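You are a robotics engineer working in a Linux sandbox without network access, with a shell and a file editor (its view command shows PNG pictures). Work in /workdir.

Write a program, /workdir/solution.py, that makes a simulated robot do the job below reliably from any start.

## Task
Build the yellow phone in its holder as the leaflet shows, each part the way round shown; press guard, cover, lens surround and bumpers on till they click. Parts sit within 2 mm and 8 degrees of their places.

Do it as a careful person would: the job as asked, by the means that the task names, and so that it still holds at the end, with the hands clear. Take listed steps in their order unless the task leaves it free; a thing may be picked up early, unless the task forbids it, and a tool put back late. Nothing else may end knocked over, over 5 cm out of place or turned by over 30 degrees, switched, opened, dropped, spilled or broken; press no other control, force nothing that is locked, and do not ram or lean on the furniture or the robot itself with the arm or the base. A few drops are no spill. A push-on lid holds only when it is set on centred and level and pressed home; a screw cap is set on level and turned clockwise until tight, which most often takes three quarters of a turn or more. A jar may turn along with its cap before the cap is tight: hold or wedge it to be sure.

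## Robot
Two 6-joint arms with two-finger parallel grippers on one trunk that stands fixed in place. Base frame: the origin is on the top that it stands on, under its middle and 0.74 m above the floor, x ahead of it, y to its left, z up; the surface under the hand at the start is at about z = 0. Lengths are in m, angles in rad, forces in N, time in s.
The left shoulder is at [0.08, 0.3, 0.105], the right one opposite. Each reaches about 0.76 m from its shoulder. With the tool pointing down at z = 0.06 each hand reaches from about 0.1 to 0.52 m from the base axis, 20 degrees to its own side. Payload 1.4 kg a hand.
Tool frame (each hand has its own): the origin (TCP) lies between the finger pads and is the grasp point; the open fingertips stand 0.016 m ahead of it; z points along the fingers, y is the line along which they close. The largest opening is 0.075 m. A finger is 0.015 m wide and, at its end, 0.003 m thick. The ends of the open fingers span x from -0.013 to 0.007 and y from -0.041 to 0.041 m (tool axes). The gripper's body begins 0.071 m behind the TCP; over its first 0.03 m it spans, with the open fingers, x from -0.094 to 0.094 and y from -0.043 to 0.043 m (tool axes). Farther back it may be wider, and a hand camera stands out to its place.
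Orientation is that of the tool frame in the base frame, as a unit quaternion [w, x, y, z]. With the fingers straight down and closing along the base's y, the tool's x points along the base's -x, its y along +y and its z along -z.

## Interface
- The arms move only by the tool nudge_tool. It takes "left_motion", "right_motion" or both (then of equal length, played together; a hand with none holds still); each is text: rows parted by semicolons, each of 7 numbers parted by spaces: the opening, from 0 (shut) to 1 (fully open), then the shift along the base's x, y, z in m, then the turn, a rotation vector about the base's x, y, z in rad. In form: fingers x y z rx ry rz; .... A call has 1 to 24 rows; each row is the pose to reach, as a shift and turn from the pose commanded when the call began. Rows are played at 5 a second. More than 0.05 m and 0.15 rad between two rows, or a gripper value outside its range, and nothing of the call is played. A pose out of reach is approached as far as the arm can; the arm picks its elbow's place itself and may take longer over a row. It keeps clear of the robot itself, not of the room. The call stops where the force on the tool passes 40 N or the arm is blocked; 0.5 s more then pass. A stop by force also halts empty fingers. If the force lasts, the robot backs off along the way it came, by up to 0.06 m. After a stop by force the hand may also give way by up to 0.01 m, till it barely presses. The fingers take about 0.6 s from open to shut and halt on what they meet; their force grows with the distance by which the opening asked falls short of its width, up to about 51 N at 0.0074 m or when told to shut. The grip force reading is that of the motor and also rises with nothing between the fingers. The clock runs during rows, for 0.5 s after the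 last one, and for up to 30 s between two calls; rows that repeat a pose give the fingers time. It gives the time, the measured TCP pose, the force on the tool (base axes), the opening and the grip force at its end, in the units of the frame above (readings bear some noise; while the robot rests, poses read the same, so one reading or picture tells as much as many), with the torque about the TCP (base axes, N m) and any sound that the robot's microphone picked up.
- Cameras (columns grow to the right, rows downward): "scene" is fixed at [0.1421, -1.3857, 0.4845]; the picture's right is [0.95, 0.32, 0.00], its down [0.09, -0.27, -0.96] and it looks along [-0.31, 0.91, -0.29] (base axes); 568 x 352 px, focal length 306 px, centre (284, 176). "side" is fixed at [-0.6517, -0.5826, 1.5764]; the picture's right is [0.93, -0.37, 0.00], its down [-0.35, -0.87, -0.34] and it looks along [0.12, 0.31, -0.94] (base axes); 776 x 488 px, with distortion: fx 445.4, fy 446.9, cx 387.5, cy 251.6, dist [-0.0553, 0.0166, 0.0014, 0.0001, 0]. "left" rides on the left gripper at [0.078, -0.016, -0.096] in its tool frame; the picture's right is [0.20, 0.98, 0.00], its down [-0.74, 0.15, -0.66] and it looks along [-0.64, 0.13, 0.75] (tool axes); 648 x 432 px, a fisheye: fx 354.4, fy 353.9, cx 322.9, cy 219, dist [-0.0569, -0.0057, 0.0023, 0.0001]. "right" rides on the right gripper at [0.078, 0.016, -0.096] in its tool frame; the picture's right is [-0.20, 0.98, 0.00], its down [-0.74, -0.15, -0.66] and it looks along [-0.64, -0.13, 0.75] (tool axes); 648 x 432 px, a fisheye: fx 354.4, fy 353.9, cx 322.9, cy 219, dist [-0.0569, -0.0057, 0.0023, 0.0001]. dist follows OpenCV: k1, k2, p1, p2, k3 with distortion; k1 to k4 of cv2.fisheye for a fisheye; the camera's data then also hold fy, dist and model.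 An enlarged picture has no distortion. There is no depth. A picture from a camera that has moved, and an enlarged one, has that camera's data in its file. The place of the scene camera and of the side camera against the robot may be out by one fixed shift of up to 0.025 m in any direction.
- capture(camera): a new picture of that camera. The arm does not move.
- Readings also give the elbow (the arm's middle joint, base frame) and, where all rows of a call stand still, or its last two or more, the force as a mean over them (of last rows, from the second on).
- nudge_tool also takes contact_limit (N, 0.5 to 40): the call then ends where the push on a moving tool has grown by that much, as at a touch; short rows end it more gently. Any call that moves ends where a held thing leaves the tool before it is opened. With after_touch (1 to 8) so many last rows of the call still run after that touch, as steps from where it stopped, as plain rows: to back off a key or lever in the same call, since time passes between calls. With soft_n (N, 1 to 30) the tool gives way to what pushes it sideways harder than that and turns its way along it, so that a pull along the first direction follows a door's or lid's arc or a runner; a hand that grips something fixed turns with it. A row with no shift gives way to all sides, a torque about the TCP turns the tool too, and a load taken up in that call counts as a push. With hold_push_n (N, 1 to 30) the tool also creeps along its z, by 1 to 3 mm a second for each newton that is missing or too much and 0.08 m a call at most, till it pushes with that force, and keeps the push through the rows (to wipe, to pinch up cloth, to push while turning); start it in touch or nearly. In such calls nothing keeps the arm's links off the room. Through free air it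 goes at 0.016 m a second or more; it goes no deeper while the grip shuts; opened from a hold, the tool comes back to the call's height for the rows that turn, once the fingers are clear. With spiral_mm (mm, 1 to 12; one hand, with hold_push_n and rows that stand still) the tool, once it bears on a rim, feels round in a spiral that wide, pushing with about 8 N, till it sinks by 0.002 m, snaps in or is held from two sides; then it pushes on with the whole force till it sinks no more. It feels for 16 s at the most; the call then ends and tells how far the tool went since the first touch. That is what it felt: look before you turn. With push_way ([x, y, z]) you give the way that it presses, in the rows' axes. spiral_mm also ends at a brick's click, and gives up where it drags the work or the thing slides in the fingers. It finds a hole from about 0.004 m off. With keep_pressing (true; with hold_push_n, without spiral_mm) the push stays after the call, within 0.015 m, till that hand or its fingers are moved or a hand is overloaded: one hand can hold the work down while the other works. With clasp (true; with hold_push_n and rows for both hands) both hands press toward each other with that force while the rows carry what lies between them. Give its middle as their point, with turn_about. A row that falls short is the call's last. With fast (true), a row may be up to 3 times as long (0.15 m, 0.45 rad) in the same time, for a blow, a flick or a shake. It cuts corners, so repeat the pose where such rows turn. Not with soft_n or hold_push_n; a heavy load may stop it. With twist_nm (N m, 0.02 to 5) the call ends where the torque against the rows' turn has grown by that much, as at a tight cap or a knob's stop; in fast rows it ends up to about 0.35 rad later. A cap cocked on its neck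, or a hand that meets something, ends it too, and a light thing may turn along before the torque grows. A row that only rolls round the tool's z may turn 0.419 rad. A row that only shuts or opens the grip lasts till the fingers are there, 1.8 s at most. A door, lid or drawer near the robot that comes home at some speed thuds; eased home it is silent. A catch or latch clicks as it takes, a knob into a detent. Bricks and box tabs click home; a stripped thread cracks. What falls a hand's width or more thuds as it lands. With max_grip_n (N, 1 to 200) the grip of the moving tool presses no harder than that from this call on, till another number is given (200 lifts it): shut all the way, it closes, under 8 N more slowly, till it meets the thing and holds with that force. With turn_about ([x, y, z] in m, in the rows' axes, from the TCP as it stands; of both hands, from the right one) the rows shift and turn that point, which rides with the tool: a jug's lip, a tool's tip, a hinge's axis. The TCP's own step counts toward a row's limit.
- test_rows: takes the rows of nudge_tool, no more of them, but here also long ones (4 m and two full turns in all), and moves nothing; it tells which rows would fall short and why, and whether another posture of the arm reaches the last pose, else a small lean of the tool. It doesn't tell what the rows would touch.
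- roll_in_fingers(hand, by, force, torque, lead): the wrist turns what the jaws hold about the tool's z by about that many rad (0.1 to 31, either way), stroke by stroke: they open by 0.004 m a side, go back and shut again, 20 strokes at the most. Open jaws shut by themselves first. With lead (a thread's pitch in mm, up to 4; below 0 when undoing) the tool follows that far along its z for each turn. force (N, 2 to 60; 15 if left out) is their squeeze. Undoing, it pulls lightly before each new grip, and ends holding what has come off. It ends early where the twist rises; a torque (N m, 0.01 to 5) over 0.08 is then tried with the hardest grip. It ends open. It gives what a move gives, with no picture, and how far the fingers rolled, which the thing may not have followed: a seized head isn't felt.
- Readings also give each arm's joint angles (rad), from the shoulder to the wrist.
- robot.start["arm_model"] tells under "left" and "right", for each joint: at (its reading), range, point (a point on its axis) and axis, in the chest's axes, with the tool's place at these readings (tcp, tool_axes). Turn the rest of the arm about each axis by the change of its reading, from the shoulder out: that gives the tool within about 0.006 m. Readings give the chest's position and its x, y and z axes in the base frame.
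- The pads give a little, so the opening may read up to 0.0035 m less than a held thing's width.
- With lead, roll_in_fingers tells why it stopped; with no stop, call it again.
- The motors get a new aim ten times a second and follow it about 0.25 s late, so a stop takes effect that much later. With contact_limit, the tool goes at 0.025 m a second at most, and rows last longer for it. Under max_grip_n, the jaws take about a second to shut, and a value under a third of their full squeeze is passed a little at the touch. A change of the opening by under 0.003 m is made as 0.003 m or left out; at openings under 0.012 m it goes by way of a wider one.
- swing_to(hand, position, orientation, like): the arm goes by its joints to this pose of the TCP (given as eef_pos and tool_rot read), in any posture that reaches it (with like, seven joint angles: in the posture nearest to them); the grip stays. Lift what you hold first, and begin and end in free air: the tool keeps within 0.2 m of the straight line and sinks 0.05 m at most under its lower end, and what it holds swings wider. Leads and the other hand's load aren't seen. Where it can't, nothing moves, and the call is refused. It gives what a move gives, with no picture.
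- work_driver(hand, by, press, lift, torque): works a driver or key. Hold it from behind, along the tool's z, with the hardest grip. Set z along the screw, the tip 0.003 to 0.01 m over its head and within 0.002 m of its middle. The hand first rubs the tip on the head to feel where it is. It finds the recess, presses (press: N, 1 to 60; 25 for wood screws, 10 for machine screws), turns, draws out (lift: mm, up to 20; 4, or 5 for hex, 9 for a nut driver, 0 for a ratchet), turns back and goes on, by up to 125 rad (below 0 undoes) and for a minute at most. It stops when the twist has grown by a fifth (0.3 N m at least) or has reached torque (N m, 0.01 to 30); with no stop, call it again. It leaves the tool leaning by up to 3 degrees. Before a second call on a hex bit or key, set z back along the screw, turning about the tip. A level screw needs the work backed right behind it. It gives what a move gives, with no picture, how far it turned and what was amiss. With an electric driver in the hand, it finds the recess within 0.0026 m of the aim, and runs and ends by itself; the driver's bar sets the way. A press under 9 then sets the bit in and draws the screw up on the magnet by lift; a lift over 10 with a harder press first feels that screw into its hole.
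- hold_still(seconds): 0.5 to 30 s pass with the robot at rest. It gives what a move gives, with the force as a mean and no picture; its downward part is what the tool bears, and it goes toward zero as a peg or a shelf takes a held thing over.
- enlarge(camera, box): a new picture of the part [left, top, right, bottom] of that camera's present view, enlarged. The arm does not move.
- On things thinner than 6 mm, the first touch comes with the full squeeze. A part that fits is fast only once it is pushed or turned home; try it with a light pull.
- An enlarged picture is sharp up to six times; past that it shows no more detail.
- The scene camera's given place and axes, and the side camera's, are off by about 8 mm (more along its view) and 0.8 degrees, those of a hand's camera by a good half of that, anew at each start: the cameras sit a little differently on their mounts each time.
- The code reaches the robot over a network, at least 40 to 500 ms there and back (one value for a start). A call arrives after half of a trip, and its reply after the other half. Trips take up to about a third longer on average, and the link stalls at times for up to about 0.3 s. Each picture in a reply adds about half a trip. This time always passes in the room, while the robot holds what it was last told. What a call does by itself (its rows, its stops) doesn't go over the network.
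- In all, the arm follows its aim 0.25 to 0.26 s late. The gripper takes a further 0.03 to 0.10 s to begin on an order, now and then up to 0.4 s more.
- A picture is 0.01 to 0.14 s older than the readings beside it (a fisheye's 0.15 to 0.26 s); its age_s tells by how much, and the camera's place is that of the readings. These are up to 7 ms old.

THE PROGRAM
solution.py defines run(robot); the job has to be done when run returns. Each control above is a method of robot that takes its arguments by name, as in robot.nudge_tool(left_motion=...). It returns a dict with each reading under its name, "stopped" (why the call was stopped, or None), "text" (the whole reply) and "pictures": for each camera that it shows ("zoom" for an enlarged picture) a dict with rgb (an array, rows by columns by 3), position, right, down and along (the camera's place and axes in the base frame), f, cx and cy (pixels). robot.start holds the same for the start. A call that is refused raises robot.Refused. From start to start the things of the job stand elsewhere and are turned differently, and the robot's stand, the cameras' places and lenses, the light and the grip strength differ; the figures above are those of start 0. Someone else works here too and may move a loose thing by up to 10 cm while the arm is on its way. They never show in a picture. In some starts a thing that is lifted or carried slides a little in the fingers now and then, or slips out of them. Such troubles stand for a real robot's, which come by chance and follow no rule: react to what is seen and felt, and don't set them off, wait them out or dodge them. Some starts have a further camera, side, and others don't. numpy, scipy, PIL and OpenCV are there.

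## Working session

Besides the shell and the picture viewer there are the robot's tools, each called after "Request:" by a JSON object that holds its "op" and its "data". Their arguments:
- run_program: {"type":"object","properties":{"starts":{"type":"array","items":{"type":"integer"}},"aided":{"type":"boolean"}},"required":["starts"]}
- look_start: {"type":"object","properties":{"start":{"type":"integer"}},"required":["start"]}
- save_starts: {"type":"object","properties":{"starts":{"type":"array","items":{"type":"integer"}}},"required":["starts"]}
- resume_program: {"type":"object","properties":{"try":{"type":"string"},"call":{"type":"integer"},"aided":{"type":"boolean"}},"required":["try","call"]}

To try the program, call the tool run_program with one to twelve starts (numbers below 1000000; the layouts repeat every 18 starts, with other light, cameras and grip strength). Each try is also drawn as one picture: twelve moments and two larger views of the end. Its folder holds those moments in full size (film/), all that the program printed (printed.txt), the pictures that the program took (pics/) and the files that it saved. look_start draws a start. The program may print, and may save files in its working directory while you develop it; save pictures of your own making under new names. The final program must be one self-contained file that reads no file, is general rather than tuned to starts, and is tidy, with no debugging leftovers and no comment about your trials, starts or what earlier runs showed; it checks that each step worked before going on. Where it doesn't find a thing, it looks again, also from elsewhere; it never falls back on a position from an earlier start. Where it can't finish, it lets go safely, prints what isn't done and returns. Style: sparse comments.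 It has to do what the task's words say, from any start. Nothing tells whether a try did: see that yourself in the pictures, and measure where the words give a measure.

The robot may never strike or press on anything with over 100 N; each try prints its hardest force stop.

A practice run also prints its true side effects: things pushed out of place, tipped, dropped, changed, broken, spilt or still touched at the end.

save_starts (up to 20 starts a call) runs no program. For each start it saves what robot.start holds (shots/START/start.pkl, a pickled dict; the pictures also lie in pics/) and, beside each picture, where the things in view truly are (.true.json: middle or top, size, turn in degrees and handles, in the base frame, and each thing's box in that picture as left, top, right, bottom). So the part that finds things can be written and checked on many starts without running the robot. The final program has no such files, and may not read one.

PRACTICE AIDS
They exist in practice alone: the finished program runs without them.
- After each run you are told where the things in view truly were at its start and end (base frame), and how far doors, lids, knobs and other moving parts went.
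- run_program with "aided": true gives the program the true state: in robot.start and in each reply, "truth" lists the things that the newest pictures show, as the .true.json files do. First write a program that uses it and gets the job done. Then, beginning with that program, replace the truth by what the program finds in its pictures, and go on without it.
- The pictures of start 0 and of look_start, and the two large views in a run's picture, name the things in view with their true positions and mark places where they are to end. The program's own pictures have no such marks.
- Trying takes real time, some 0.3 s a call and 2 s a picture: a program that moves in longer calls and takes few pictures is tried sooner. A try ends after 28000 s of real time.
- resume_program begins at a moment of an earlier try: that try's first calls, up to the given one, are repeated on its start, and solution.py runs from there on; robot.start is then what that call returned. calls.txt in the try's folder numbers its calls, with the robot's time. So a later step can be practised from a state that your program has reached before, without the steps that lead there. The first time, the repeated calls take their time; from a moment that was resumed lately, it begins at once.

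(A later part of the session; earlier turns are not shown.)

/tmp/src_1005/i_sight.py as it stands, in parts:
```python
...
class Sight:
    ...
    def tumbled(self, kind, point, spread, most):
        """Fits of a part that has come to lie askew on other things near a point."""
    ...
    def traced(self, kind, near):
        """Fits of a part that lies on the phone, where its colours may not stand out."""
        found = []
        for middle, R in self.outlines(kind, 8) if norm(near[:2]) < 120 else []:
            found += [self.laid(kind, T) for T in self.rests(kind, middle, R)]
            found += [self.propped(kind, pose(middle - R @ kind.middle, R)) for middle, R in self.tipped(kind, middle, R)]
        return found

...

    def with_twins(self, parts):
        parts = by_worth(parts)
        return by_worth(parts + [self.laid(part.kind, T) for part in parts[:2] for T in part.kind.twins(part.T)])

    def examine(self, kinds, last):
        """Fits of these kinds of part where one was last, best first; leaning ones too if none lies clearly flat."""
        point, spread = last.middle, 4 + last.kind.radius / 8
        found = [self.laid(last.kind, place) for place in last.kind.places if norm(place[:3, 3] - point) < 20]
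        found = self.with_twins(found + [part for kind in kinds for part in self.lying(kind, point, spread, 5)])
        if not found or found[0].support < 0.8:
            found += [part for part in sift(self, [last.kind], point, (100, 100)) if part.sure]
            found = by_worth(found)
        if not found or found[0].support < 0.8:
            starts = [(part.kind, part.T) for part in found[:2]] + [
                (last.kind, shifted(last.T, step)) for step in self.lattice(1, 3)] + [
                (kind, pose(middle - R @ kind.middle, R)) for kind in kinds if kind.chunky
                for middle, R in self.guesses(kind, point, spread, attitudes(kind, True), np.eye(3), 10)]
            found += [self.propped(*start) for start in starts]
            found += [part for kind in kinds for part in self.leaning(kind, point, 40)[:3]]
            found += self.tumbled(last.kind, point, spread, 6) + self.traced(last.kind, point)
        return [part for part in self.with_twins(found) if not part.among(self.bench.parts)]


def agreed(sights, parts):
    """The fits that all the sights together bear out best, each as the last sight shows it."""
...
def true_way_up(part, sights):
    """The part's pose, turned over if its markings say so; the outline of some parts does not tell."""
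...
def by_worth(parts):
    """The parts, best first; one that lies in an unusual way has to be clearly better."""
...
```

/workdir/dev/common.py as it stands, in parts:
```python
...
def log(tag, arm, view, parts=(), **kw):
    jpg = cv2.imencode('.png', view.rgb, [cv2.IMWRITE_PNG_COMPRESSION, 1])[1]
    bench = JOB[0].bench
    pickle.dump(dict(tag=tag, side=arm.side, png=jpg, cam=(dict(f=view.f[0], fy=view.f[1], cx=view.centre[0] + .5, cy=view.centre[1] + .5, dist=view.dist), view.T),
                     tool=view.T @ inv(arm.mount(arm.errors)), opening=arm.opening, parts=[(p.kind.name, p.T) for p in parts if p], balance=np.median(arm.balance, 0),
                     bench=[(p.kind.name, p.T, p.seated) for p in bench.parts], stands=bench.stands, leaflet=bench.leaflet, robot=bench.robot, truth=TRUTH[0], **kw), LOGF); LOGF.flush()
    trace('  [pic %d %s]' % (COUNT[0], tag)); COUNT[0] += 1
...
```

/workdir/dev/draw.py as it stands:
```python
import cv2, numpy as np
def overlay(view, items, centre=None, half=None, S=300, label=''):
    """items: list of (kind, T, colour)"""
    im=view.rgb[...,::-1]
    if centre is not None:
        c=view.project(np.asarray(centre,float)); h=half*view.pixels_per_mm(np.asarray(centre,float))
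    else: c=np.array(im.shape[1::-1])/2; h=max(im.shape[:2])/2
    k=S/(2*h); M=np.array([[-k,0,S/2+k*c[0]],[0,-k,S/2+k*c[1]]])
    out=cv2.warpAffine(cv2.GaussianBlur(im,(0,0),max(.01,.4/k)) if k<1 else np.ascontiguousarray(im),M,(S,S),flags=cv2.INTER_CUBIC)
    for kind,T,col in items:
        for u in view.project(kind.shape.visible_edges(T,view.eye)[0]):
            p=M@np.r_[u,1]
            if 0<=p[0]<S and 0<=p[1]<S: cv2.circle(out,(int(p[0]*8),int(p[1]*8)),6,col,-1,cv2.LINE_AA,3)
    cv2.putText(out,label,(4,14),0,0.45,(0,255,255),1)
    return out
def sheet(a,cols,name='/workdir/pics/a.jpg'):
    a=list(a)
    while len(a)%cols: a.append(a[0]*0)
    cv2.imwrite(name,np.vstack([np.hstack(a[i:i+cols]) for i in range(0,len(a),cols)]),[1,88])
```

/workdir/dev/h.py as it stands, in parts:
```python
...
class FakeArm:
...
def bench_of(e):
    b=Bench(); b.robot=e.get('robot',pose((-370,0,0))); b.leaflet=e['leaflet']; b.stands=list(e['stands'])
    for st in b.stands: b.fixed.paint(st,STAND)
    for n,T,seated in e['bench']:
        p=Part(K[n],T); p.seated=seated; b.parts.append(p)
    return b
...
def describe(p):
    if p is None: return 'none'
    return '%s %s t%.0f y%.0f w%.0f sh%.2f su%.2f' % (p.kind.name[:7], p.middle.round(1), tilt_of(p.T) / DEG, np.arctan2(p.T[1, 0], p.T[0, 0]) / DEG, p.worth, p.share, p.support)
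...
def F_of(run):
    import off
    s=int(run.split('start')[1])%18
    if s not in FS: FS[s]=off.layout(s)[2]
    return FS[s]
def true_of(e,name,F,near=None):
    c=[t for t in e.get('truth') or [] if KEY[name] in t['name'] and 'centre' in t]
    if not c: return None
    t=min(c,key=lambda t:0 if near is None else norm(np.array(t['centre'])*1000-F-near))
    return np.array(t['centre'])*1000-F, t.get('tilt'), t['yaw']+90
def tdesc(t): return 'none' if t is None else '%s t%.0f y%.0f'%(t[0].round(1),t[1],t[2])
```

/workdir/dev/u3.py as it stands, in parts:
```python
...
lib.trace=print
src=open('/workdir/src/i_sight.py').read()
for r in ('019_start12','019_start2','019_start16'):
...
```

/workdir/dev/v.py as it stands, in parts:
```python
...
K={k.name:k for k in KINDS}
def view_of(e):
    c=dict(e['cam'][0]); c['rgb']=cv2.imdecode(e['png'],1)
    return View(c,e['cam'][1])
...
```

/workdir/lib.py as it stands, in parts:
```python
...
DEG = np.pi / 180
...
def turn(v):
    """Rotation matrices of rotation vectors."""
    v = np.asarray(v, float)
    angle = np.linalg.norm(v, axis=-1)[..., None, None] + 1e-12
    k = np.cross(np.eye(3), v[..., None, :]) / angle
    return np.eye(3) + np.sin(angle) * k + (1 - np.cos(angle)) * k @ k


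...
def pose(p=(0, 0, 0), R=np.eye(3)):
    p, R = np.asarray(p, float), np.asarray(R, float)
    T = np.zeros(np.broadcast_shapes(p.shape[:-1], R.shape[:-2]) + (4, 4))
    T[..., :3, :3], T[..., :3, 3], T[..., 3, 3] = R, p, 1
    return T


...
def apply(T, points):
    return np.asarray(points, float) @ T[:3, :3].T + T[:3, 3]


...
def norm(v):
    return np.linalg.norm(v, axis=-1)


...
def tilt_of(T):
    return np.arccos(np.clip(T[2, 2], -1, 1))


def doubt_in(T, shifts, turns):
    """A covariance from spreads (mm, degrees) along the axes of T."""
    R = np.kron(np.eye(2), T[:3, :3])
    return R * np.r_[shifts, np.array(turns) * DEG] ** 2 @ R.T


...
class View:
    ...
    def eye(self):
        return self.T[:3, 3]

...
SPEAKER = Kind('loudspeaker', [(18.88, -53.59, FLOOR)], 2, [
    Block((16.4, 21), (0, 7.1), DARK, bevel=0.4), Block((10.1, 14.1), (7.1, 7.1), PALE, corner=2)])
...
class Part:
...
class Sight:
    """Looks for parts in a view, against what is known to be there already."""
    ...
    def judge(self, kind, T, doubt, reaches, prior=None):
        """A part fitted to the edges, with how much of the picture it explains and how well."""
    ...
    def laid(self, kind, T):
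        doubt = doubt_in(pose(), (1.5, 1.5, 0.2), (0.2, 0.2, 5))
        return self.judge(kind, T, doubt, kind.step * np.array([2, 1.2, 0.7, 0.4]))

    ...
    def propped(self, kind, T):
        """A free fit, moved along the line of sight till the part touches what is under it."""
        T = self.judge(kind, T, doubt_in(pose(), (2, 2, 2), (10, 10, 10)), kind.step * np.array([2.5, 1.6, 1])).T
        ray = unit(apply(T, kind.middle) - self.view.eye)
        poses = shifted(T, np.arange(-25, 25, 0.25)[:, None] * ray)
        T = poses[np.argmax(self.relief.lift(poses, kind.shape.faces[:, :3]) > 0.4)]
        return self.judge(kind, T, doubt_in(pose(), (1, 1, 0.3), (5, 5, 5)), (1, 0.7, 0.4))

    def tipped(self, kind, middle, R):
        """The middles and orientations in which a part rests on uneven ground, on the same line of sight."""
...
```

```bash
cd /workdir; d=$(ls -d runs/*_start259 | tail -1); echo $d; cut -c1-170 $d/trace.txt | sed -n '/inspect/,$p' | grep -v -E 'pic |rig ' | head -90
```

```text
runs/054_start259
  inspect loudspeaker [ 15.3 -53.5  20.8] t1 y0 w-8 sh-0.24 su0.56
.1207 l 11  [ 19.7 -54.6  72.4] off [-0.9  1.  -0.6] [0.3 0.4 0.2] F [ 3.1 -3.1  1.2] op 74.4  
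.1208 l 2  [ 19.4 -54.7  72. ] off [-0.6  1.1 -0.2] [0.3 0.4 0.2] F [ 0.9 -0.6  0.7] op 74.4  
  inspect loudspeaker [ 15.4 -54.2  20.8] t1 y1 w-87 sh-0.25 su0.55
===== feel
  left loudspeaker [ 19.  -54.2  16.4] t1 y-0 w-268 sh-0.35 su0.50 [ 0.16 -0.64 -0.4 ] [-0.77 -0.76 -0.44]
.1212 l 2  [ 17.9 -55.   71.9] off [ 0.   0.8 -0.4] [0.  0.  0.1] F [-0.4 -0.4 -0.8] op 0.0  
.1214 l 4  [ 18.7 -54.7  41.7] off [0.2 1.  0.3] [-0.  -0.1  0.4] F [ 3.2 -1.9 -0.2] op 0.0  
.1215 l 3  [ 19.5 -54.7  32.4] off [-0.7  1.1 -3. ] [0.2 0.2 0.3] F [ 0.1 -0.6  0.9] op 0.0  
.1219 l 16  [ 19.3 -54.2  25.6] off [-0.3 -0.  -0.2] [-0.1 -0.3  0.1] F [-1.   1.2  0.1] op 0.0  
.1221 l 7  [ 19.8 -54.4  21.1] off [-0.7  0.2 -5.7] [0.1 0.1 0.1] F [ 0.  -0.3  3.4] op 0.0  
.1226 l 22  [ 20.7 -55.2  20.9] off [-1.8  1.7 -3.5] [0.4 0.4 0.1] F [-0.7  0.3  0.7] op 0.0  
.1228 l 3  [ 19.8 -55.9  28.4] off [0.9 0.7 0.5] [-0.2 -0.3  0.1] F [-3.   2.2  0. ] op 0.0  
.1232 l 16  [ 19.1 -54.2  24. ] off [-0.3  0.6 -0.6] [ 0.1 -0.1 -0.1] F [1.1 0.1 0. ] op 0.0  
.1235 l 16  [ 19.  -54.2  23.8] off [-0.2  0.6 -0.4] [ 0.1 -0.1  0.1] F [ 0.1 -0.8 -1. ] op 0.0  
TRUE {'centre': [0.383, 0.035, 0.019], 'yaw': 90.0, 'tilt': 22, 'foot_top_z': [0.013, 0.025]}
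.1239 l 16  [ 18.4 -54.7  23. ] off [0.4 1.1 0.4] [ 0.1 -0.2 -0. ] F [ 0.4 -0.5 -0.5] op 0.0  
.1243 l 16  [ 18.9 -53.5  23.6] off [-0.  -0.1 -0.2] [ 0.1  0.1 -0.1] F [-0.1 -0.7 -0.7] op 0.0  
.1245 l 6  [ 19.2 -53.8  21.1] off [-0.3  0.2 -5.7] [0.2 0.4 0.1] F [ 1.1 -0.8  2.8] op 0.0  
  pressed 4 high 1.31 1.31 [0.96 0.88]
.1247 l 5  [ 18.8 -52.2  34.5] off [ 0.9 -0.5  3.2] [-0.2 -0.3  0. ] F [-0.4  0.4 -1.4] op 0.0  
.1248 l 2  [ 19.9 -51.9  35.6] off [-0.1 -0.8  2.1] [-0.1 -0.2 -0.1] F [-0.3 -0.2  0.3] op 74.9  
  left loudspeaker [ 19.2 -53.4  16.9] t6 y-3 w-330 sh-0.38 su0.42 [0.57 0.39 0.02] [ 3.86 -4.56 -2.39]
.1250 l 2  [ 19.4 -53.2  32.3] off [-0.5 -0.4 -2.9] [0.  0.2 0.1] F [-0.6  0.3  0.6] op 0.0  
.1254 l 16  [ 19.6 -52.6  25.7] off [-0.2 -0.6 -0.3] [ 0.  0. -0.] F [ 0.  -0.3 -0.6] op 0.0  
.1256 l 7  [ 19.8 -52.9  21.5] off [-0.3 -0.3 -6.1] [ 0.1  0.2 -0. ] F [ 1.1 -0.3  3.3] op 0.0  
TRUE {'centre': [0.383, 0.035, 0.019], 'yaw': 90.0, 'tilt': 21, 'foot_top_z': [0.013, 0.025]}
.1262 l 22  [ 20.8 -53.9  21.3] off [-2.   0.4 -3.9] [ 0.3  0.5 -0.2] F [ 0.5 -0.6  0.9] op 0.0  
TRUE {'centre': [0.383, 0.035, 0.019], 'yaw': 90.0, 'tilt': 22, 'foot_top_z': [0.013, 0.025]}
.1263 l 4  [ 20.2 -53.6  26.9] off [ 0.5 -0.3  2.4] [-0.3 -0.   0.1] F [ 2.8 -3.1  0.2] op 0.0  
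.1267 l 16  [ 18.6 -53.2  22.8] off [ 0.3 -0.4  0.6] [-0.1  0.2  0.2] F [-0.5 -0.2  0.5] op 0.0  
.1271 l 16  [ 18.4 -53.6  23.1] off [0.5 0.1 0.3] [-0.1  0.1  0. ] F [-1.8  0.1  0.7] op 0.0  
.1272 l 6  [ 19.4 -53.7  21.8] off [-0.6  0.1 -6.4] [ 0.2  0.5 -0.1] F [ 0.1 -1.1  2.2] op 0.0  
  pressed 4 high 1.08 1.08 [ 0.3  -0.76]
.1274 l 5  [ 19.4 -54.   35.8] off [-0.3 -0.3  1.7] [-0.2  0.1  0.1] F [ 2.  -0.9 -0.2] op 0.0  
.1276 l 2  [ 18.8 -53.9  37.8] off [ 0.2 -0.4 -0.3] [-0.3 -0.2 -0. ] F [ 0.   0.7 -1.2] op 74.9  
  left loudspeaker [ 18.6 -53.6  17. ] t3 y-0 w-311 sh-0.36 su0.40 [-0.19  0.24  0.13] [ 3.32 -0.75 -0.42]
.1278 l 2  [ 19.3 -54.2  32.4] off [-0.5  0.6 -3. ] [-0.1  0.4 -0. ] F [ 0.  -0.1  0.1] op 0.0  
.1282 l 16  [ 18.8 -53.9  25.1] off [-0.1  0.5  0.3] [-0.2  0.1  0.1] F [-0.3  0.4 -0.7] op 0.0  
TRUE {'centre': [0.383, 0.035, 0.019], 'yaw': 90.0, 'tilt': 21, 'foot_top_z': [0.013, 0.025]}
.1284 l 7  [ 19.1 -53.   21.8] off [-0.4 -0.3 -6.4] [0.  0.3 0.3] F [ 2.4 -0.3  4. ] op 0.0  
.1289 l 22  [ 21.5 -55.6  20.7] off [-2.7  2.  -3.3] [0.5 0.7 0. ] F [1.9 0.7 1.8] op 0.0  
TRUE {'centre': [0.383, 0.035, 0.019], 'yaw': 90.0, 'tilt': 22, 'foot_top_z': [0.013, 0.025]}
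.1290 l 3  [ 21.6 -54.1  27.2] off [-0.2 -1.4  1.5] [-0.1 -0.1 -0.2] F [ 3.7 -1.3 -0.5] op 0.0  
.1294 l 16  [ 18.8 -53.6  22.9] off [0.1 0.  0.5] [ 0.1  0.1 -0. ] F [0.8 0.3 0.7] op 0.0  
.1296 l 6  [ 18.7 -54.7  21.4] off [ 0.2  1.1 -6. ] [0.2 0.2 0.1] F [1.9 0.3 3.8] op 0.0  
  pressed 6 high 1.30 1.30 [ 0.27 -0.52]
.1298 l 5  [ 18.4 -53.1  34.7] off [ 0.7 -1.   3. ] [-0.3 -0.5  0. ] F [-0.3 -0.1 -0.2] op 0.0  
.1299 l 2  [ 18.5 -53.5  37.2] off [ 0.6 -0.6  0.5] [-0.2 -0.2  0. ] F [-0.2  0.5 -0.2] op 74.4  
!!! the loudspeaker did not go home
.1300 l 2 {'max_grip_n': 200} [ 18.7 -53.2  37.3] off [ 0.4 -0.9  0.4] [-0.2 -0.2  0. ] F [-0.8  0.6  0. ] op 74.4  
.1301 l 1  [ 18.  -52.7  39.4] off [ 0.6 -0.5  2.6] [-0.1 -0.1  0. ] F [ 0.6  0.  -0.3] op 74.4  
.1305 l 15  [ 10.4 -45.   68. ] off [-0.2 -1.7  2.9] [-0.2 -0.4 -0.1] F [ 0.   0.5 -1.3] op 74.4  
.1306 l 2  [ 10.4 -45.1  68. ] off [-0.2 -1.6  2.9] [-0.2 -0.3 -0.2] F [ 0.2 -0.8 -0.5] op 74.4  
  inspect loudspeaker [ 15.3 -53.5  20.8] t2 y1 w-7 sh-0.19 su0.53
.1311 l 11  [ 19.5 -53.7  72.8] off [-0.8  0.2 -0.8] [0.1 0.3 0.2] F [-4.3  2.2 -1.7] op 74.4  
.1312 l 2  [ 19.5 -53.8  73. ] off [-0.8  0.3 -1. ] [0.1 0.3 0.3] F [-0.9  0.3 -0.4] op 74.4  
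  inspect loudspeaker [  5.3 -56.4  21.5] t90 y-153 w-98 sh-0.27 su0.33
===== feel
  left loudspeaker [ 18.9 -54.2  16.6] t1 y-0 w-227 sh-0.34 su0.58 [ 0.   -0.68 -0.23] [-0.45  0.48 -0.21]
.1317 l 2  [ 19.3 -54.4  72.8] off [-0.8  0.1 -0.9] [-0.   0.3  0.3] F [ 1.1 -0.5  0.7] op 0.0  
.1318 l 4  [ 17.9 -53.4  39.9] off [ 1.  -0.3  2.1] [-0.4 -0.4  0.2] F [ 1.1 -2.   0.3] op 0.0  
.1320 l 3  [ 17.6 -53.5  29.1] off [ 1.3 -0.1  0.3] [-0.3 -0.2  0.2] F [-0.4  0.3  0.4] op 0.0  
.1324 l 16  [ 19.8 -54.   25.5] off [-0.9 -0.3 -0.1] [-0.1  0.1 -0. ] F [ 1.6 -0.7  0.7] op 0.0  
.1328 l 16  [ 19.3 -53.6  24.9] off [-0.4 -0.7  0.5] [-0.3 -0.2  0. ] F [ 0.3 -0.5  0.1] op 0.0  
.1331 l 16  [ 18.7 -54.8  25. ] off [0.2 0.5 0.4] [-0.1  0.1  0.1] F [ 1.2 -0.8 -0.2] op 0.0  
.1333 l 7  [ 19.  -54.9  21. ] off [-0.1  0.6 -5.6] [0.1 0.2 0.1] F [ 2.2 -0.7  4.9] op 0.0  
TRUE {'centre': [0.383, 0.035, 0.019], 'yaw': 90.0, 'tilt': 21, 'foot_top_z': [0.013, 0.025]}
.1338 l 22  [ 20.4 -55.4  20.9] off [-1.5  1.8 -3.5] [ 0.6  0.6 -0. ] F [-0.7  0.5  1.3] op 0.0  
.1340 l 3  [ 20.4 -55.   27.2] off [-0.1 -0.4  1.7] [-0.1  0.1 -0. ] F [ 1.8 -0.6  0.6] op 0.0  
.1344 l 16  [ 18.5 -53.9  23.8] off [ 0.4  0.3 -0.4] [0.  0.  0.1] F [0.1 0.1 0.6] op 0.0  
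.1345 l 6  [ 19.4 -54.1  21.1] off [-0.6  0.5 -5.7] [0.2 0.3 0. ] F [ 1.7 -0.7  3.1] op 0.0  
  pressed 4 high 1.11 1.11 [1.02 0.12]
.1347 l 5  [ 18.  -52.8  33.7] off [ 1.9 -0.6  3.8] [-0.4 -0.6  0. ] F [-0.2  0.  -0.2] op 0.0  
.1349 l 2  [ 18.9 -52.9  35.4] off [ 0.9 -0.5  2.1] [-0.  -0.1  0. ] F [ 1.7 -0.2 -0.2] op 74.6  
  left loudspeaker [ 18.8 -53.5  17. ] t4 y-1 w-305 sh-0.34 su0.40 [0.11 0.25 0.11] [ 3.42 -2.32 -1.41]
.1350 l 2  [ 17.4 -53.4  29.8] off [ 1.5 -0.2 -0.4] [0.1 0.1 0.2] F [-2.9  1.8 -0.6] op 0.0  
.1354 l 16  [ 19.1 -54.   25.8] off [-0.1  0.6 -0.4] [0.1 0.2 0. ] F [-0.1  0.2  0.6] op 0.0  
.1358 l 16  [ 19.  -53.5  25.3] off [-0.   0.1  0.1] [0.1 0.1 0. ] F [-0.1  0.   0.3] op 0.0  
.1360 l 7  [ 18.8 -54.1  22.1] off [ 0.1  0.8 -6.7] [0.2 0.2 0. ] F [0.7 0.1 3.8] op 0.0  
.1365 l 22  [ 19.8 -54.6  22.1] off [-0.9  1.  -4.7] [0.5 0.3 0. ] F [-0.2  1.   1.9] op 0.0  
.1367 l 4  [ 18.5 -53.2  26. ] off [ 1.2 -1.3  4.1] [-0.3 -0.5  0. ] F [-2.9  1.9 -1.5] op 0.0  
.1371 l 16  [ 18.4 -53.4  23.5] off [ 0.5 -0.2 -0.1] [ 0. -0.  0.] F [0.3 0.  0.1] op 0.0  
.1372 l 6  [ 19.  -54.3  22.3] off [-0.2  0.7 -6.9] [0.2 0.3 0.2] F [ 1.4 -0.9  4.4] op 0.0  
  pressed 4 high 1.47 1.47 [-0.57 -0.78]
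TRUE {'centre': [0.384, 0.035, 0.019], 'yaw': 90.0, 'tilt': 20, 'foot_top_z': [0.013, 0.025]}
.1374 l 5  [ 18.5 -52.7  34.2] off [-0.2 -1.6  3.7] [-0.3 -0.5 -0.1] F [ 0.2 -0.1 -1.6] op 0.0  
.1376 l 2  [ 18.1 -53.8  35.7] off [ 0.1 -0.5  2.2] [-0.2 -0.2  0. ] F [ 1.7 -1.2 -0.4] op 74.9  
  left loudspeaker [ 18.8 -53.5  16.9] t4 y-1 w-264 sh-0.31 su0.42 [0.09 0.24 0.1 ] [ 3.22 -2.34 -1.29]
.1378 l 2  [ 17.7 -53.5  30. ] off [ 1.1 -0.1 -0.6] [0.1 0.1 0.2] F [ 0.5 -0.2 -0.2] op 0.0  
```

```bash
cd /workdir; sed -n 1,25p dev/v.py; cat > dev/t54.py <<'E'
import sys; sys.path[:0]=['/workdir','/workdir/dev']
from h import *
import pickle
def load(d):
    f=open(d+'/log.pkl','rb'); out=[]
    while True:
        try: out.append(pickle.load(f))
        except EOFError: return out
L=load('runs/054_start259')
for i,e in enumerate(L):
    if e['tag']!='inspect': continue
    s=Sight(view_of(e),FakeArm(e),bench_of(e),[])
    R=turn(Y*21*DEG); T=pose(np.array([13.8,-54.2,19.0])-R@SPEAKER.middle,R)
    p=s.judge(SPEAKER,T,doubt_in(pose(),(1,1,.5),(3,3,3)),(1.5,1,.7,.4))
    print(i,'true',describe(p),'| propped',describe(s.propped(SPEAKER,T)),'| logged',e['parts'] and describe(s.laid(SPEAKER,e['parts'][0][1])))
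    for d in (2,3.5,5,6.5):
        for m,Rr in s.tipped(SPEAKER,apply(SPEAKER.places[0],SPEAKER.middle)+(-d,0,2),np.eye(3)):
            print('    ',d,m.round(1),'t%.0f'%(np.arccos(Rr[2,2])/DEG),describe(s.propped(SPEAKER,pose(m-Rr@SPEAKER.middle,Rr))))
E
python3 dev/t54.py
```

```text
"""dev/v.py RUN cols size i[:half[:raw]] ... -> pics/a.jpg"""
import sys, pickle, glob; sys.path[:0]=['/workdir','/workdir/dev']
import cv2, numpy as np
from lib import *
from draw import *
def load(run):
    d=run if '/' in run else glob.glob('/workdir/runs/'+run+'*')[0]
    f=open(d+'/log.pkl','rb'); out=[]
    while True:
        try: out.append(pickle.load(f))
        except Exception: break
    return out
K={k.name:k for k in KINDS}
def view_of(e):
    c=dict(e['cam'][0]); c['rgb']=cv2.imdecode(e['png'],1)
    return View(c,e['cam'][1])
if __name__=='__main__':
    L=load(sys.argv[1]); ims=[]; S=int(sys.argv[3])
    args=[]
    for a in sys.argv[4:]:
        p=a.split(':')
        if '-' in p[0]:
            lo,hi=p[0].split('-'); args+=[[str(i)]+p[1:] for i in range(int(lo),int(hi)+1)]
        else: args.append(p)
    for p in args:
0 true loudspe [ 13.6 -54.2  19. ] t23 y-1 w112 sh-0.26 su0.69 | propped loudspe [ 12.3 -52.9  22.2] t16 y0 w-32 sh-0.27 su0.54 | logged loudspe [ 15.3 -53.5  20.8] t1 y0 w-17 sh-0.25 su0.55
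     2 [ 15.7 -52.9  20.8] t0 loudspe [ 15.4 -53.5  20.6] t1 y0 w-28 sh-0.25 su0.54
     3.5 [ 14.2 -52.9  20.8] t0 loudspe [ 15.3 -53.5  20.7] t1 y0 w-15 sh-0.25 su0.55
     5 [ 12.7 -52.9  20.8] t0 loudspe [ 12.5 -53.5  20.5] t2 y-1 w-129 sh-0.31 su0.53
     6.5 [ 11.2 -52.8  20.9] t1 loudspe [ 12.3 -53.5  20.7] t1 y-0 w-133 sh-0.31 su0.53
1 true loudspe [ 13.7 -54.1  18.9] t22 y-1 w91 sh-0.11 su0.61 | propped loudspe [ 10.6 -57.2  27.9] t24 y0 w-52 sh-0.18 su0.43 | logged loudspe [ 15.4 -54.3  20.9] t1 y1 w-149 sh-0.25 su0.55
     2 [ 15.7 -54.8  22.5] t10 loudspe [ 14.4 -55.4  23.8] t2 y1 w-143 sh-0.27 su0.57
     3.5 [ 14.3 -54.8  22.5] t10 loudspe [ 14.3 -55.5  24. ] t2 y1 w-139 sh-0.27 su0.58
     5 [ 12.8 -54.8  22.5] t10 loudspe [ 11.9 -56.   24.9] t11 y-3 w-199 sh-0.26 su0.45
     6.5 [ 11.3 -54.8  22.5] t10 loudspe [ 11.5 -55.4  23.6] t1 y-0 w-110 sh-0.26 su0.59
5 true loudspe [ 13.5 -54.7  19. ] t21 y2 w93 sh-0.15 su0.63 | propped loudspe [ 12.2 -53.2  22.3] t16 y1 w7 sh-0.19 su0.55 | logged loudspe [ 15.3 -53.5  20.8] t2 y1 w-14 sh-0.19 su0.52
     2 [ 15.7 -52.8  20.8] t0 loudspe [ 15.4 -53.6  20.6] t1 y1 w-10 sh-0.19 su0.53
     3.5 [ 14.2 -52.8  20.8] t0 loudspe [ 13.4 -53.5  21.5] t11 y1 w99 sh-0.19 su0.68
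     5 [ 12.8 -52.8  20.8] t0 loudspe [ 12.3 -53.5  20.8] t1 y0 w-133 sh-0.27 su0.49
     6.5 [ 11.2 -52.8  20.9] t1 loudspe [ 11.9 -53.3  21.1] t5 y-3 w-190 sh-0.30 su0.40
6 true loudspe [ 13.6 -54.5  18.8] t23 y-1 w80 sh-0.09 su0.60 | propped loudspe [ 10.6 -57.4  28. ] t24 y-0 w-62 sh-0.18 su0.40 | logged loudspe [  5.3 -56.4  21.5] t90 y170 w-64 sh-0.27 su0.37
     2 [ 15.8 -54.8  22.5] t10 loudspe [ 14.4 -55.5  24. ] t0 y0 w-167 sh-0.28 su0.57
     3.5 [ 14.3 -54.8  22.5] t10 loudspe [ 14.5 -55.4  23.7] t2 y1 w-155 sh-0.28 su0.58
     5 [ 12.8 -54.8  22.5] t10 loudspe [ 12.3 -54.6  23.7] t20 y-2 w-220 sh-0.32 su0.51
     6.5 [ 11.4 -54.8  22.5] t10 loudspe [ 11.4 -55.4  23.7] t0 y0 w-143 sh-0.28 su0.57
10 true loudspe [ 13.7 -54.7  19. ] t23 y0 w175 sh-0.20 su0.73 | propped loudspe [ 11.6 -53.1  22.6] t22 y4 w13 sh-0.20 su0.52 | logged loudspe [ 15.5 -53.6  20.7] t2 y1 w-13 sh-0.20 su0.53
     2 [ 15.7 -52.8  20.8] t0 loudspe [ 15.4 -53.6  20.8] t2 y1 w-5 sh-0.20 su0.54
     3.5 [ 14.3 -52.8  20.8] t0 loudspe [ 13.6 -53.4  21.7] t10 y1 w101 sh-0.22 su0.70
     5 [ 12.8 -52.8  20.8] t0 loudspe [ 12.5 -53.6  20.6] t0 y0 w-134 sh-0.27 su0.50
     6.5 [ 11.2 -52.8  20.9] t1 loudspe [ 11.  -53.2  21.5] t9 y-3 w-145 sh-0.29 su0.50
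11 true loudspe [ 13.8 -54.6  18.9] t22 y-1 w92 sh-0.07 su0.60 | propped loudspe [ 10.8 -57.4  27.9] t24 y-1 w-48 sh-0.16 su0.41 | logged loudspe [ 15.5 -54.2  20.7] t2 y1 w-166 sh-0.26 su0.56
     2 [ 15.7 -54.8  22.5] t10 loudspe [ 14.4 -55.5  23.9] t5 y2 w-128 sh-0.26 su0.61
     3.5 [ 14.3 -54.8  22.5] t10 loudspe [ 14.2 -55.7  24.3] t6 y2 w-106 sh-0.27 su0.63
     5 [ 12.8 -54.8  22.5] t10 loudspe [ 12.5 -54.6  23.6] t19 y-2 w-249 sh-0.31 su0.44
     6.5 [ 11.3 -54.8  22.5] t10 loudspe [ 11.6 -55.4  23.8] t1 y-0 w-173 sh-0.28 su0.52
```

```bash
cd /workdir; python3 - <<'E'
p='src/i_sight.py'; s=open(p).read()
def sub(old,new):
    global s
    assert s.count(old)==1,old; s=s.replace(old,new)
sub('''    def with_twins(self, parts):
''','''    def dipping(self, kind, point):
        """Fits of a part near a point that has just one edge down in its pocket."""
        place, found = kind.places[0], []
        for way in () if kind.clicks or norm(place[:3, 3] - point) > 20 else (X, Y, -X, -Y):
            length = abs(way) @ kind.size
            for inside in length * np.array([0.9, 0.75, 0.6, 0.45]):
                dip = turn(np.cross(Z, way) * np.arctan2(kind.mouth, inside))
                T = place @ pose(way * (inside - length / 2), dip) @ pose(-way * length / 2)
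                found.append(self.judge(kind, T, doubt_in(pose(), (1, 1, 0.4), (3, 3, 3)), (1.5, 1, 0.7, 0.4)))
        return by_worth(found)[:3]

    def with_twins(self, parts):
''')
sub('''self.tumbled(last.kind, point, spread, 6) + self.traced(last.kind, point)
''','''self.tumbled(last.kind, point, spread, 6) + self.traced(last.kind, point) + self.dipping(last.kind, point)
''')
open(p,'w').write(s)
E
./build.sh dev/common.py dev/s259.py dev/e51.py; cat > dev/t55.py <<'E'
import sys; sys.path[:0]=['/workdir','/workdir/dev']
from h import *
from multiprocessing import Pool
def job(a):
    run,idx,kind=a; kind=K[kind]; L=load('/workdir/runs/'+run); out=[]; sights=[]; guesses=[]
    for i in idx:
        e=L[i]
        if e['tag']!='inspect': continue
        b=bench_of(e); s=Sight(view_of(e),FakeArm(e),b,[]); sights.append(s)
        guesses+=s.examine([kind],Part(kind,kind.places[0].copy()))[:6]
        best=by_worth(agreed(sights,guesses) if sights[1:] else guesses)[0]
        out.append(describe(best))
    t=true_of(L[idx[0]],kind.name,F_of(run))
    best.T=true_way_up(best,sights)
    return run+' TRUE '+tdesc(t)+'\n     '+'\n     '.join(out)+'  final t%.0f'%(tilt_of(best.T)/DEG)
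M='vibration motor'
jobs=[('054_start259',(0,1),'loudspeaker'),('054_start259',(5,6),'loudspeaker')]+[(f'049_start{s}',r,M) for s,r in ((300,(195,196)),(302,(156,157)),(303,(208,209,210)),(305,(78,79,80)),(307,(161,162)),(309,(154,155)),(310,(136,137)),(311,(134,135,136)))]+[('050_start305',(39,40,41),M),('050_start305',(45,46,47),M),('050_start309',(31,32,33),M),('050_start310',(29,30,31),M),('050_start311',(31,32,33),M),('050_start307',(26,27,28),M),('050_start302',(29,30,31),M),('050_start305',(33,34,35),M)]
with Pool(6) as p:
    for r in p.imap(job,jobs): print(r)
E
time python3 dev/t55.py
```

```text
2529 solution.py
054_start259 TRUE [ 13. -54.  19.] t21 y180
     loudspe [ 13.6 -53.9  19.6] t21 y-1 w60 sh-0.25 su0.62
     loudspe [ 13.5 -54.3  19.7] t24 y-1 w147 sh-0.12 su0.71  final t24
054_start259 TRUE [ 13. -55.  19.] t22 y180
     loudspe [ 13.5 -54.4  19.6] t21 y-0 w156 sh-0.16 su0.67
     loudspe [ 13.3 -54.8  19.9] t24 y-1 w146 sh-0.11 su0.68  final t24
049_start300 TRUE [-19. -52.  18.] t16 y184
     vibrati [  2.7 -70.5  26. ] t174 y94 w81 sh-0.21 su0.73
     vibrati [-19.1 -51.8  17.9] t16 y3 w34 sh-0.15 su0.67  final t16
049_start302 TRUE [-18. -54.  18.] t150 y182
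     vibrati [-19.8 -54.4  20.1] t12 y1 w18 sh-0.12 su0.60
     vibrati [-18.  -54.   17.9] t36 y2 w13 sh-0.09 su0.54  final t36
049_start303 TRUE [-19. -53.  17.] t27 y178
     vibrati [-19.4 -53.1  17.6] t24 y-1 w64 sh-0.16 su0.73
     vibrati [-19.5 -53.4  17.8] t31 y-1 w55 sh-0.15 su0.70
     vibrati [-19.3 -53.3  17.4] t24 y-1 w48 sh-0.16 su0.71  final t24
049_start305 TRUE [-19. -53.  17.] t25 y181
     vibrati [-20.5 -52.8  20.2] t20 y1 w28 sh-0.17 su0.74
     vibrati [-27.9  44.4  26.1] t75 y-5 w15 sh0.00 su0.47
     vibrati [-18.9 -53.8  17.1] t22 y3 w12 sh-0.16 su0.64  final t22
049_start307 TRUE [-17. -50.  20.] t73 y-36
     vibrati [ 13.9 -44.   21. ] t164 y93 w19 sh-0.15 su0.51
     vibrati [-19.5 -53.8  18.1] t142 y4 w7 sh-0.10 su0.52  final t142
049_start309 TRUE [-22. -54.  20.] t43 y149
     vibrati [-24.8 -50.4  22.2] t141 y10 w-15 sh-0.12 su0.36
     vibrati [-25.3 -50.4  22.4] t141 y11 w-25 sh-0.12 su0.25  final t141
049_start310 TRUE [-18. -54.  18.] t145 y177
     vibrati [-17.1 -53.6  18. ] t143 y-2 w27 sh-0.13 su0.63
     vibrati [-17.4 -54.   18.4] t141 y-2 w38 sh-0.11 su0.69  final t141
049_start311 TRUE [-20. -53.  18.] t151 y1
     vibrati [-20.  -53.5  18.1] t147 y0 w51 sh-0.20 su0.78
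     vibrati [-20.  -53.4  17.5] t28 y1 w37 sh-0.17 su0.71
     vibrati [-20.  -53.5  17.6] t27 y1 w33 sh-0.17 su0.69  final t27
050_start305 TRUE [-18. -55.  19.] t86 y197
     vibrati [-19.3 -53.6  21.7] t85 y-125 w35 sh-0.14 su0.64
     vibrati [-25.6  47.8  17.8] t90 y103 w20 sh0.00 su0.37
     vibrati [-25.6  47.8  17.8] t90 y103 w13 sh0.00 su0.25  final t90
050_start305 TRUE [-20. -53.  18.] t90 y189
     vibrati [-19.9 -53.3  17.8] t90 y42 w35 sh-0.25 su0.63
     vibrati [-19.8 -53.5  17.7] t90 y-2 w82 sh-0.16 su0.67
     vibrati [-19.7 -53.3  17.7] t90 y-3 w64 sh-0.16 su0.66  final t90
050_start309 TRUE [-19. -52.  20.] t168 y167
     vibrati [-19.6 -51.8  20.5] t13 y167 w26 sh-0.17 su0.70
     vibrati [-19.2 -51.5  19.3] t11 y167 w34 sh-0.17 su0.77
     vibrati [-19.  -51.9  19.3] t11 y167 w31 sh-0.17 su0.74  final t169
050_start310 TRUE [-20. -53.  17.] t32 y182
     vibrati [-20.2 -53.   18. ] t35 y2 w78 sh-0.22 su0.81
     vibrati [-20.1 -53.3  17.8] t34 y3 w51 sh-0.16 su0.68
     vibrati [-20.  -53.3  17.6] t32 y2 w42 sh-0.15 su0.68  final t32
050_start311 TRUE [-16. -54.  19.] t27 y28
     vibrati [-18.  -53.9  20.9] t13 y33 w12 sh-0.19 su0.67
     vibrati [ 18.6 -59.6  16. ] t180 y90 w12 sh-0.02 su0.55
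     vibrati [ 26.3 -10.8  26.9] t72 y-1 w-9 sh-0.27 su0.52  final t72
050_start307 TRUE [-19. -56.  18.] t17 y-2
     vibrati [-19.  -55.9  18.2] t18 y-1 w217 sh-0.14 su0.92
     vibrati [-18.8 -55.9  18. ] t15 y-1 w196 sh-0.05 su0.82
     vibrati [-18.8 -56.   18.1] t19 y-1 w131 sh-0.04 su0.76  final t19
050_start302 TRUE [-19. -54.  16.] t0 y181
     vibrati [-20.7 -54.7  19.9] t0 y0 w42 sh-0.05 su0.48
     vibrati [-18.9 -53.7  15.9] t0 y2 w113 sh-0.03 su0.64
     vibrati [-19.1 -53.7  15.9] t0 y1 w89 sh-0.03 su0.58  final t0
050_start305 TRUE [-23. -50.  20.] t0 y180
     vibrati [-23.2 -50.   19.9] t0 y0 w167 sh-0.14 su0.87
     vibrati [-23.1 -50.   19.9] t0 y-0 w141 sh-0.11 su0.81
     vibrati [-23.1 -50.2  19.9] t0 y-1 w140 sh-0.11 su0.82  final t0
real	0m58.671s
user	1m50.529s
sys	0m2.896s
```

Request:
{"op": "resume_program", "data": {"try": "051_start259", "call": 552, "aided": true}}

```text
start 259: the program ran to its end; ended at 1290 s after 72 calls; force stops 0; side effects: none; picture: runs/055_start259/film.png
truly, at the start (base frame, m): large camera module middle [0.457, 0.186, 0.013], turned 172.0 degrees; selfie camera module middle [0.434, 0.091, 0.012], turned -7.0 degrees; vibration motor middle [0.291, 0.072, 0.012], turned -98.0 degrees; black loudspeaker middle [0.411, -0.102, 0.013], turned 129.0 degrees; green port board middle [0.365, -0.08, 0.018], turned -90.0 degrees; green logic board middle [0.45, 0.225, 0.018], turned -90.0 degrees; orange-banded battery middle [0.465, -0.05, 0.013], turned -90.0 degrees; white board guard middle [0.45, 0.295, 0.018], turned -90.0 degrees; ribbed back cover middle [0.48, 0.09, 0.019], turned -90.0 degrees; silver lens surround middle [0.465, -0.125, 0.018], turned -90.0 degrees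; orange corner bumper middle [0.327, -0.071, 0.012], turned 14.0 degrees; orange corner bumper middle [0.311, -0.113, 0.012], turned -95.0 degrees; orange corner bumper middle [0.312, -0.24, 0.003], turned -75.0 degrees; yellow polishing cloth middle [0.458, -0.339, 0.016], its own corners [[0.453, -0.342, 0.001], [0.412, -0.431, 0.002], [0.473, -0.447, 0.009], [0.538, -0.222, 0.003]], 36% lying open; yellow phone frame middle [0.37, 0.09, 0.016], turned -90.0 degrees; blue work board middle [0.38, 0.09, 0.009], turned -90.0 degrees
truly, at the end (base frame, m): large camera module middle [0.377, 0.147, 0.017], turned 0.0 degrees; blue camera module middle [0.361, 0.146, 0.017], turned 0.0 degrees; selfie camera module middle [0.392, 0.146, 0.016], turned -90.0 degrees; red earpiece middle [0.347, 0.147, 0.016], turned -89.0 degrees; vibration motor middle [0.291, 0.072, 0.012], turned -98.0 degrees; black loudspeaker middle [0.389, 0.035, 0.017], turned 90.0 degrees; green port board middle [0.369, 0.037, 0.015], turned -90.0 degrees; green logic board middle [0.369, 0.124, 0.015], turned -90.0 degrees; orange-banded battery middle [0.465, -0.05, 0.013], turned -90.0 degrees; white board guard middle [0.45, 0.295, 0.018], turned -90.0 degrees; ribbed back cover middle [0.48, 0.09, 0.019], turned -90.0 degrees; orange corner bumper middle [0.327, -0.071, 0.012], turned 14.0 degrees; orange corner bumper middle [0.311, -0.113, 0.012], turned -95.0 degrees; yellow polishing cloth middle [0.458, -0.339, 0.016], its own corners [[0.453, -0.342, 0.001], [0.412, -0.431, 0.002], [0.473, -0.447, 0.009], [0.538, -0.222, 0.003]], 36% lying open; purple screen cloth middle [0.467, 0.558, 0.014], its own corners [[0.36, 0.602, 0.009], [0.376, 0.579, 0.001], [0.546, 0.534, 0.001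], [0.541, 0.64, 0.001]], 36% lying open; yellow phone frame middle [0.37, 0.09, 0.016], turned -90.0 degrees
loudspeaker: the fingers did not get hold of the loudspeaker
LOST search
```

```bash
cd /workdir; d=$(ls -d runs/*_start259 | tail -1); echo $d; cut -c1-200 $d/trace.txt | sed -n '/inspect/,$p' | grep -v -E 'pic |rig |^\.' | head -90; sed -n '/^class Planner/,/^def pressing_pose/p' src/j_plan.py
```

```text
runs/055_start259
  inspect loudspeaker [ 12.8 -53.7  20.3] t24 y-1 w120 sh-0.24 su0.69
  inspect loudspeaker [ 13.5 -54.3  19.6] t24 y-1 w143 sh-0.12 su0.70
  inspect loudspeaker [ 13.7 -54.1  19.3] t24 y-0 w181 sh-0.10 su0.72
===== loudspeaker left relay cost 11.6 hold [-0.56  0.    6.81] tilts 0.37927727353701357 23.889739015945423 21.0 24.0 [-90. -36.   9.]
  track loudspeaker [ 13.5 -54.3  19.2] t23 y0 w106 sh-0.14 su0.65 [-0.13 -0.18 -0.05] [ 0.47 -0.75 -0.01]
  track loudspeaker [ 13.5 -54.2  19.1] t23 y1 w92 sh-0.20 su0.66 [ 0.01  0.08 -0.12] [ 0.46 -0.02  0.25]
TRUE {'centre': [0.385, 0.037, 0.019], 'yaw': 90.0, 'tilt': 19, 'foot_top_z': [0.013, 0.025]}
  track loudspeaker [ 13.6 -53.2  19. ] t23 y0 w-94 sh-0.38 su0.55 [ 0.07  0.94 -0.13] [-0.49 -0.    0.05]
  miss [0.87 0.44 0.62]
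  track loudspeaker [ 13.7 -53.   18.9] t23 y1 w-92 sh-0.38 su0.57 [ 0.11  0.24 -0.07] [ 0.61 -0.4   0.33]
  miss [0.58 0.77 0.73]
TRUE {'centre': [0.385, 0.036, 0.019], 'yaw': 90.0, 'tilt': 18, 'foot_top_z': [0.013, 0.025]}
  track loudspeaker [ 13.7 -53.1  19.3] t21 y2 w-101 sh-0.32 su0.57 [ 0.06 -0.01  0.31] [ 0.73 -1.29  0.41]
  miss [0.51 0.55 0.41]
TRUE {'centre': [0.389, 0.035, 0.017], 'yaw': 90.0, 'tilt': 0, 'foot_top_z': [0.013, 0.02]}
  held 0.0 21.0
!!! the fingers did not get hold of the loudspeaker
LOST search
END real 82 s, cpu 18 s, 362 MB
class Planner:
    """Chooses the next move for a part: to its place, or first onto the mat to turn it or take it anew."""

    def __init__(self, arms, bench, part, place):
        self.arms, self.place, self.relief = arms, place, bench.relief(part)
        self.spots = free_spots(arms, part.kind, self.relief)

    def staging(self, part, ups, leans, scant=False):
        options = [option for up in ups if up @ part.T[2, :3] > -0.3
                   for option in resting_poses(part, up, self.spots, leans)]
        goals = np.array([T for T, _ in options]).reshape(-1, 4, 4)
        yaws = np.arctan2(goals[:, 1, 0], goals[:, 0, 0]) * (part.kind.symmetry or 0)
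        tall = goals[:, 2, :3].dot(part.kind.size * (1, 1, 0)) ** 2 / part.kind.radius ** 2
        extra = np.array([4 * lean for _, lean in options]) + tall - (goals[:, 2, 2] > 0.9) * (np.cos(yaws) - 1) / 2
        clear = np.all([self.relief.lift(shifted(goals, 4 * way), part.kind.shape.faces[:, :3]) < 0.5
                        for way in (X, Y, -X, -Y)], 0)
        return transfers(self.arms, part, goals[clear], extra[clear], self.relief, 0, scant=scant)

    def topples(self, part):
        """Moves that turn a flat part from its back to past its edge, so that it falls the right way up."""
        ups = turn(np.array([X, Y, -X, -Y]) * 75 * DEG) @ Z
        goals = np.array([T for up in ups for T, _ in resting_poses(part, up, self.spots, (0,))])
        cramped = np.maximum(200 - norm(goals[:, :3, 3] - np.mean([arm.shoulder for arm in self.arms], 0)), 0)
        return transfers(self.arms, part, goals, cramped / 15, self.relief, 45, 75 * DEG)

    def progress(self, part):
        """The moves that bring a part to its place or nearer to upright."""
        rank = np.digitize(-part.T[2, 2], (-0.7, 0.7))
        if rank == 2 and not part.kind.chunky:
            return self.topples(part)
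        if tilt_of(part.T) > 6 * DEG:
            for ups in sides_of(part)[:rank + (not part.flat)]:
                moves = [move for move in self.staging(part, ups, (0, 6 * DEG, 13 * DEG)) if move.cost < 2 * EASY]
                if moves:
                    return moves
            return []
        moves = transfers(self.arms, part, part.kind.alike(self.place), 0, self.relief, part.kind.mouth - 1)
        for move in moves:
            move.final = True
        return moves

    def plan(self, part):
        moves = self.progress(part)
        if moves and moves[0].final and moves[0].cost < EASY:
            return moves[0]
        options = [move for move in moves if not move.final][:8]
        if not options:
            sides = sum(sides_of(part), [])
            options = self.staging(part, [max(sides, key=lambda up: up @ part.T[2, :3])], (0,))[:12]
        limit = moves[0].cost - 2 if moves and moves[0].final else 1.5 * EASY
        for move in options:
            if any(onward.cost < limit for onward in self.progress(levelled(Part(part.kind, move.goal), MAT_TOP))):
                return move
        return next(iter(moves + options), None)

    def pinch(self, part):
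        """A move that lifts a small part out of the phone by what little of it the fingers can get at."""
        if not (part.kind.chunky and part.on_phone):
            return None
        ups = [up for up in sum(sides_of(part), []) if up @ part.T[2, :3] > 0.5]
        return next(iter(self.staging(part, ups, (0, 13 * DEG), True)), None)

    def shoves(self, arm, part):
        """Ways to push a part that cannot be taken to where it can, best first: the tool's two poses and the opening."""
        found = []
        yaw = np.arctan2(part.T[1, 0], part.T[0, 0])
        for way in turn(Z * (yaw + np.arange(0, 360, 22.5)[:, None] * DEG)) @ X:
            lifts = self.relief.lift(shifted(part.T, np.arange(0, 54, 3)[:, None] * way), part.kind.shape.faces[:, :3])
            length = 3 * np.r_[lifts > max(lifts[0], 0) + 0.7, True].argmax() - 9
            options = []
            for tools, opening in strokes(part, way, length, self.relief) if length > 10 else []:
                q, margins = arm.joints_for(tools)
                room = arm.chain.room(q, opening).min()
                if margins.min() > 0.05 and room > -10:
                    options.append((8 * (1 + tools[0, 2, 2]) - min(room, 20) / 3, tools, opening))
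            if options:
                moved = Part(part.kind, shifted(part.T, length * way))
                ground = self.relief.at(apply(moved.T, part.kind.shape.faces[:, :3]))
                onward = self.plan(levelled(moved, ground.max()))
                extra = (onward.cost if onward else 25) + abs(ground - MAT_TOP).mean() + np.ptp(ground) - length / 8
                found += [(cost + extra, *rest) for cost, *rest in options]
        return [option[1:] for option in sorted(found, key=lambda option: option[0])]


def strokes(part, way, length, relief):
    """First and last poses in which the hind one of the open fingers pushes a part along the ground."""
    hull, side = apply(part.T, part.kind.body.hull()), np.cross(way, Z)
    rear, span = (hull @ way).min(), np.ptp(hull @ way) + 8
    top = hull[hull @ way < rear + 3, 2].max()
    for opening, sign, tilt in product((OPEN, span) if span <= OPEN else (), (1, -1), TILTS):
        R = turn(way * sign * tilt) @ np.c_[-sign * side, sign * way, -Z]
        spot = way * (rear - 3 + opening / 2) + side * (part.middle @ side)
        tools = pose(spot + np.arange(-2, length + 2, 2)[:, None] * way - R[:, 0] * np.sign(-R[2, 0].round(2)) * 2, R)
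        level = relief.lift(tools, hand_points(opening - 2, opening, 1)).max()
        if level - 6.6 * abs(R[2, 0]) < top - 0.9:
            yield shifted(tools[[1, -1]], (level - 1) * Z), opening


def pressing_pose(arm, part, relief, beside):
```

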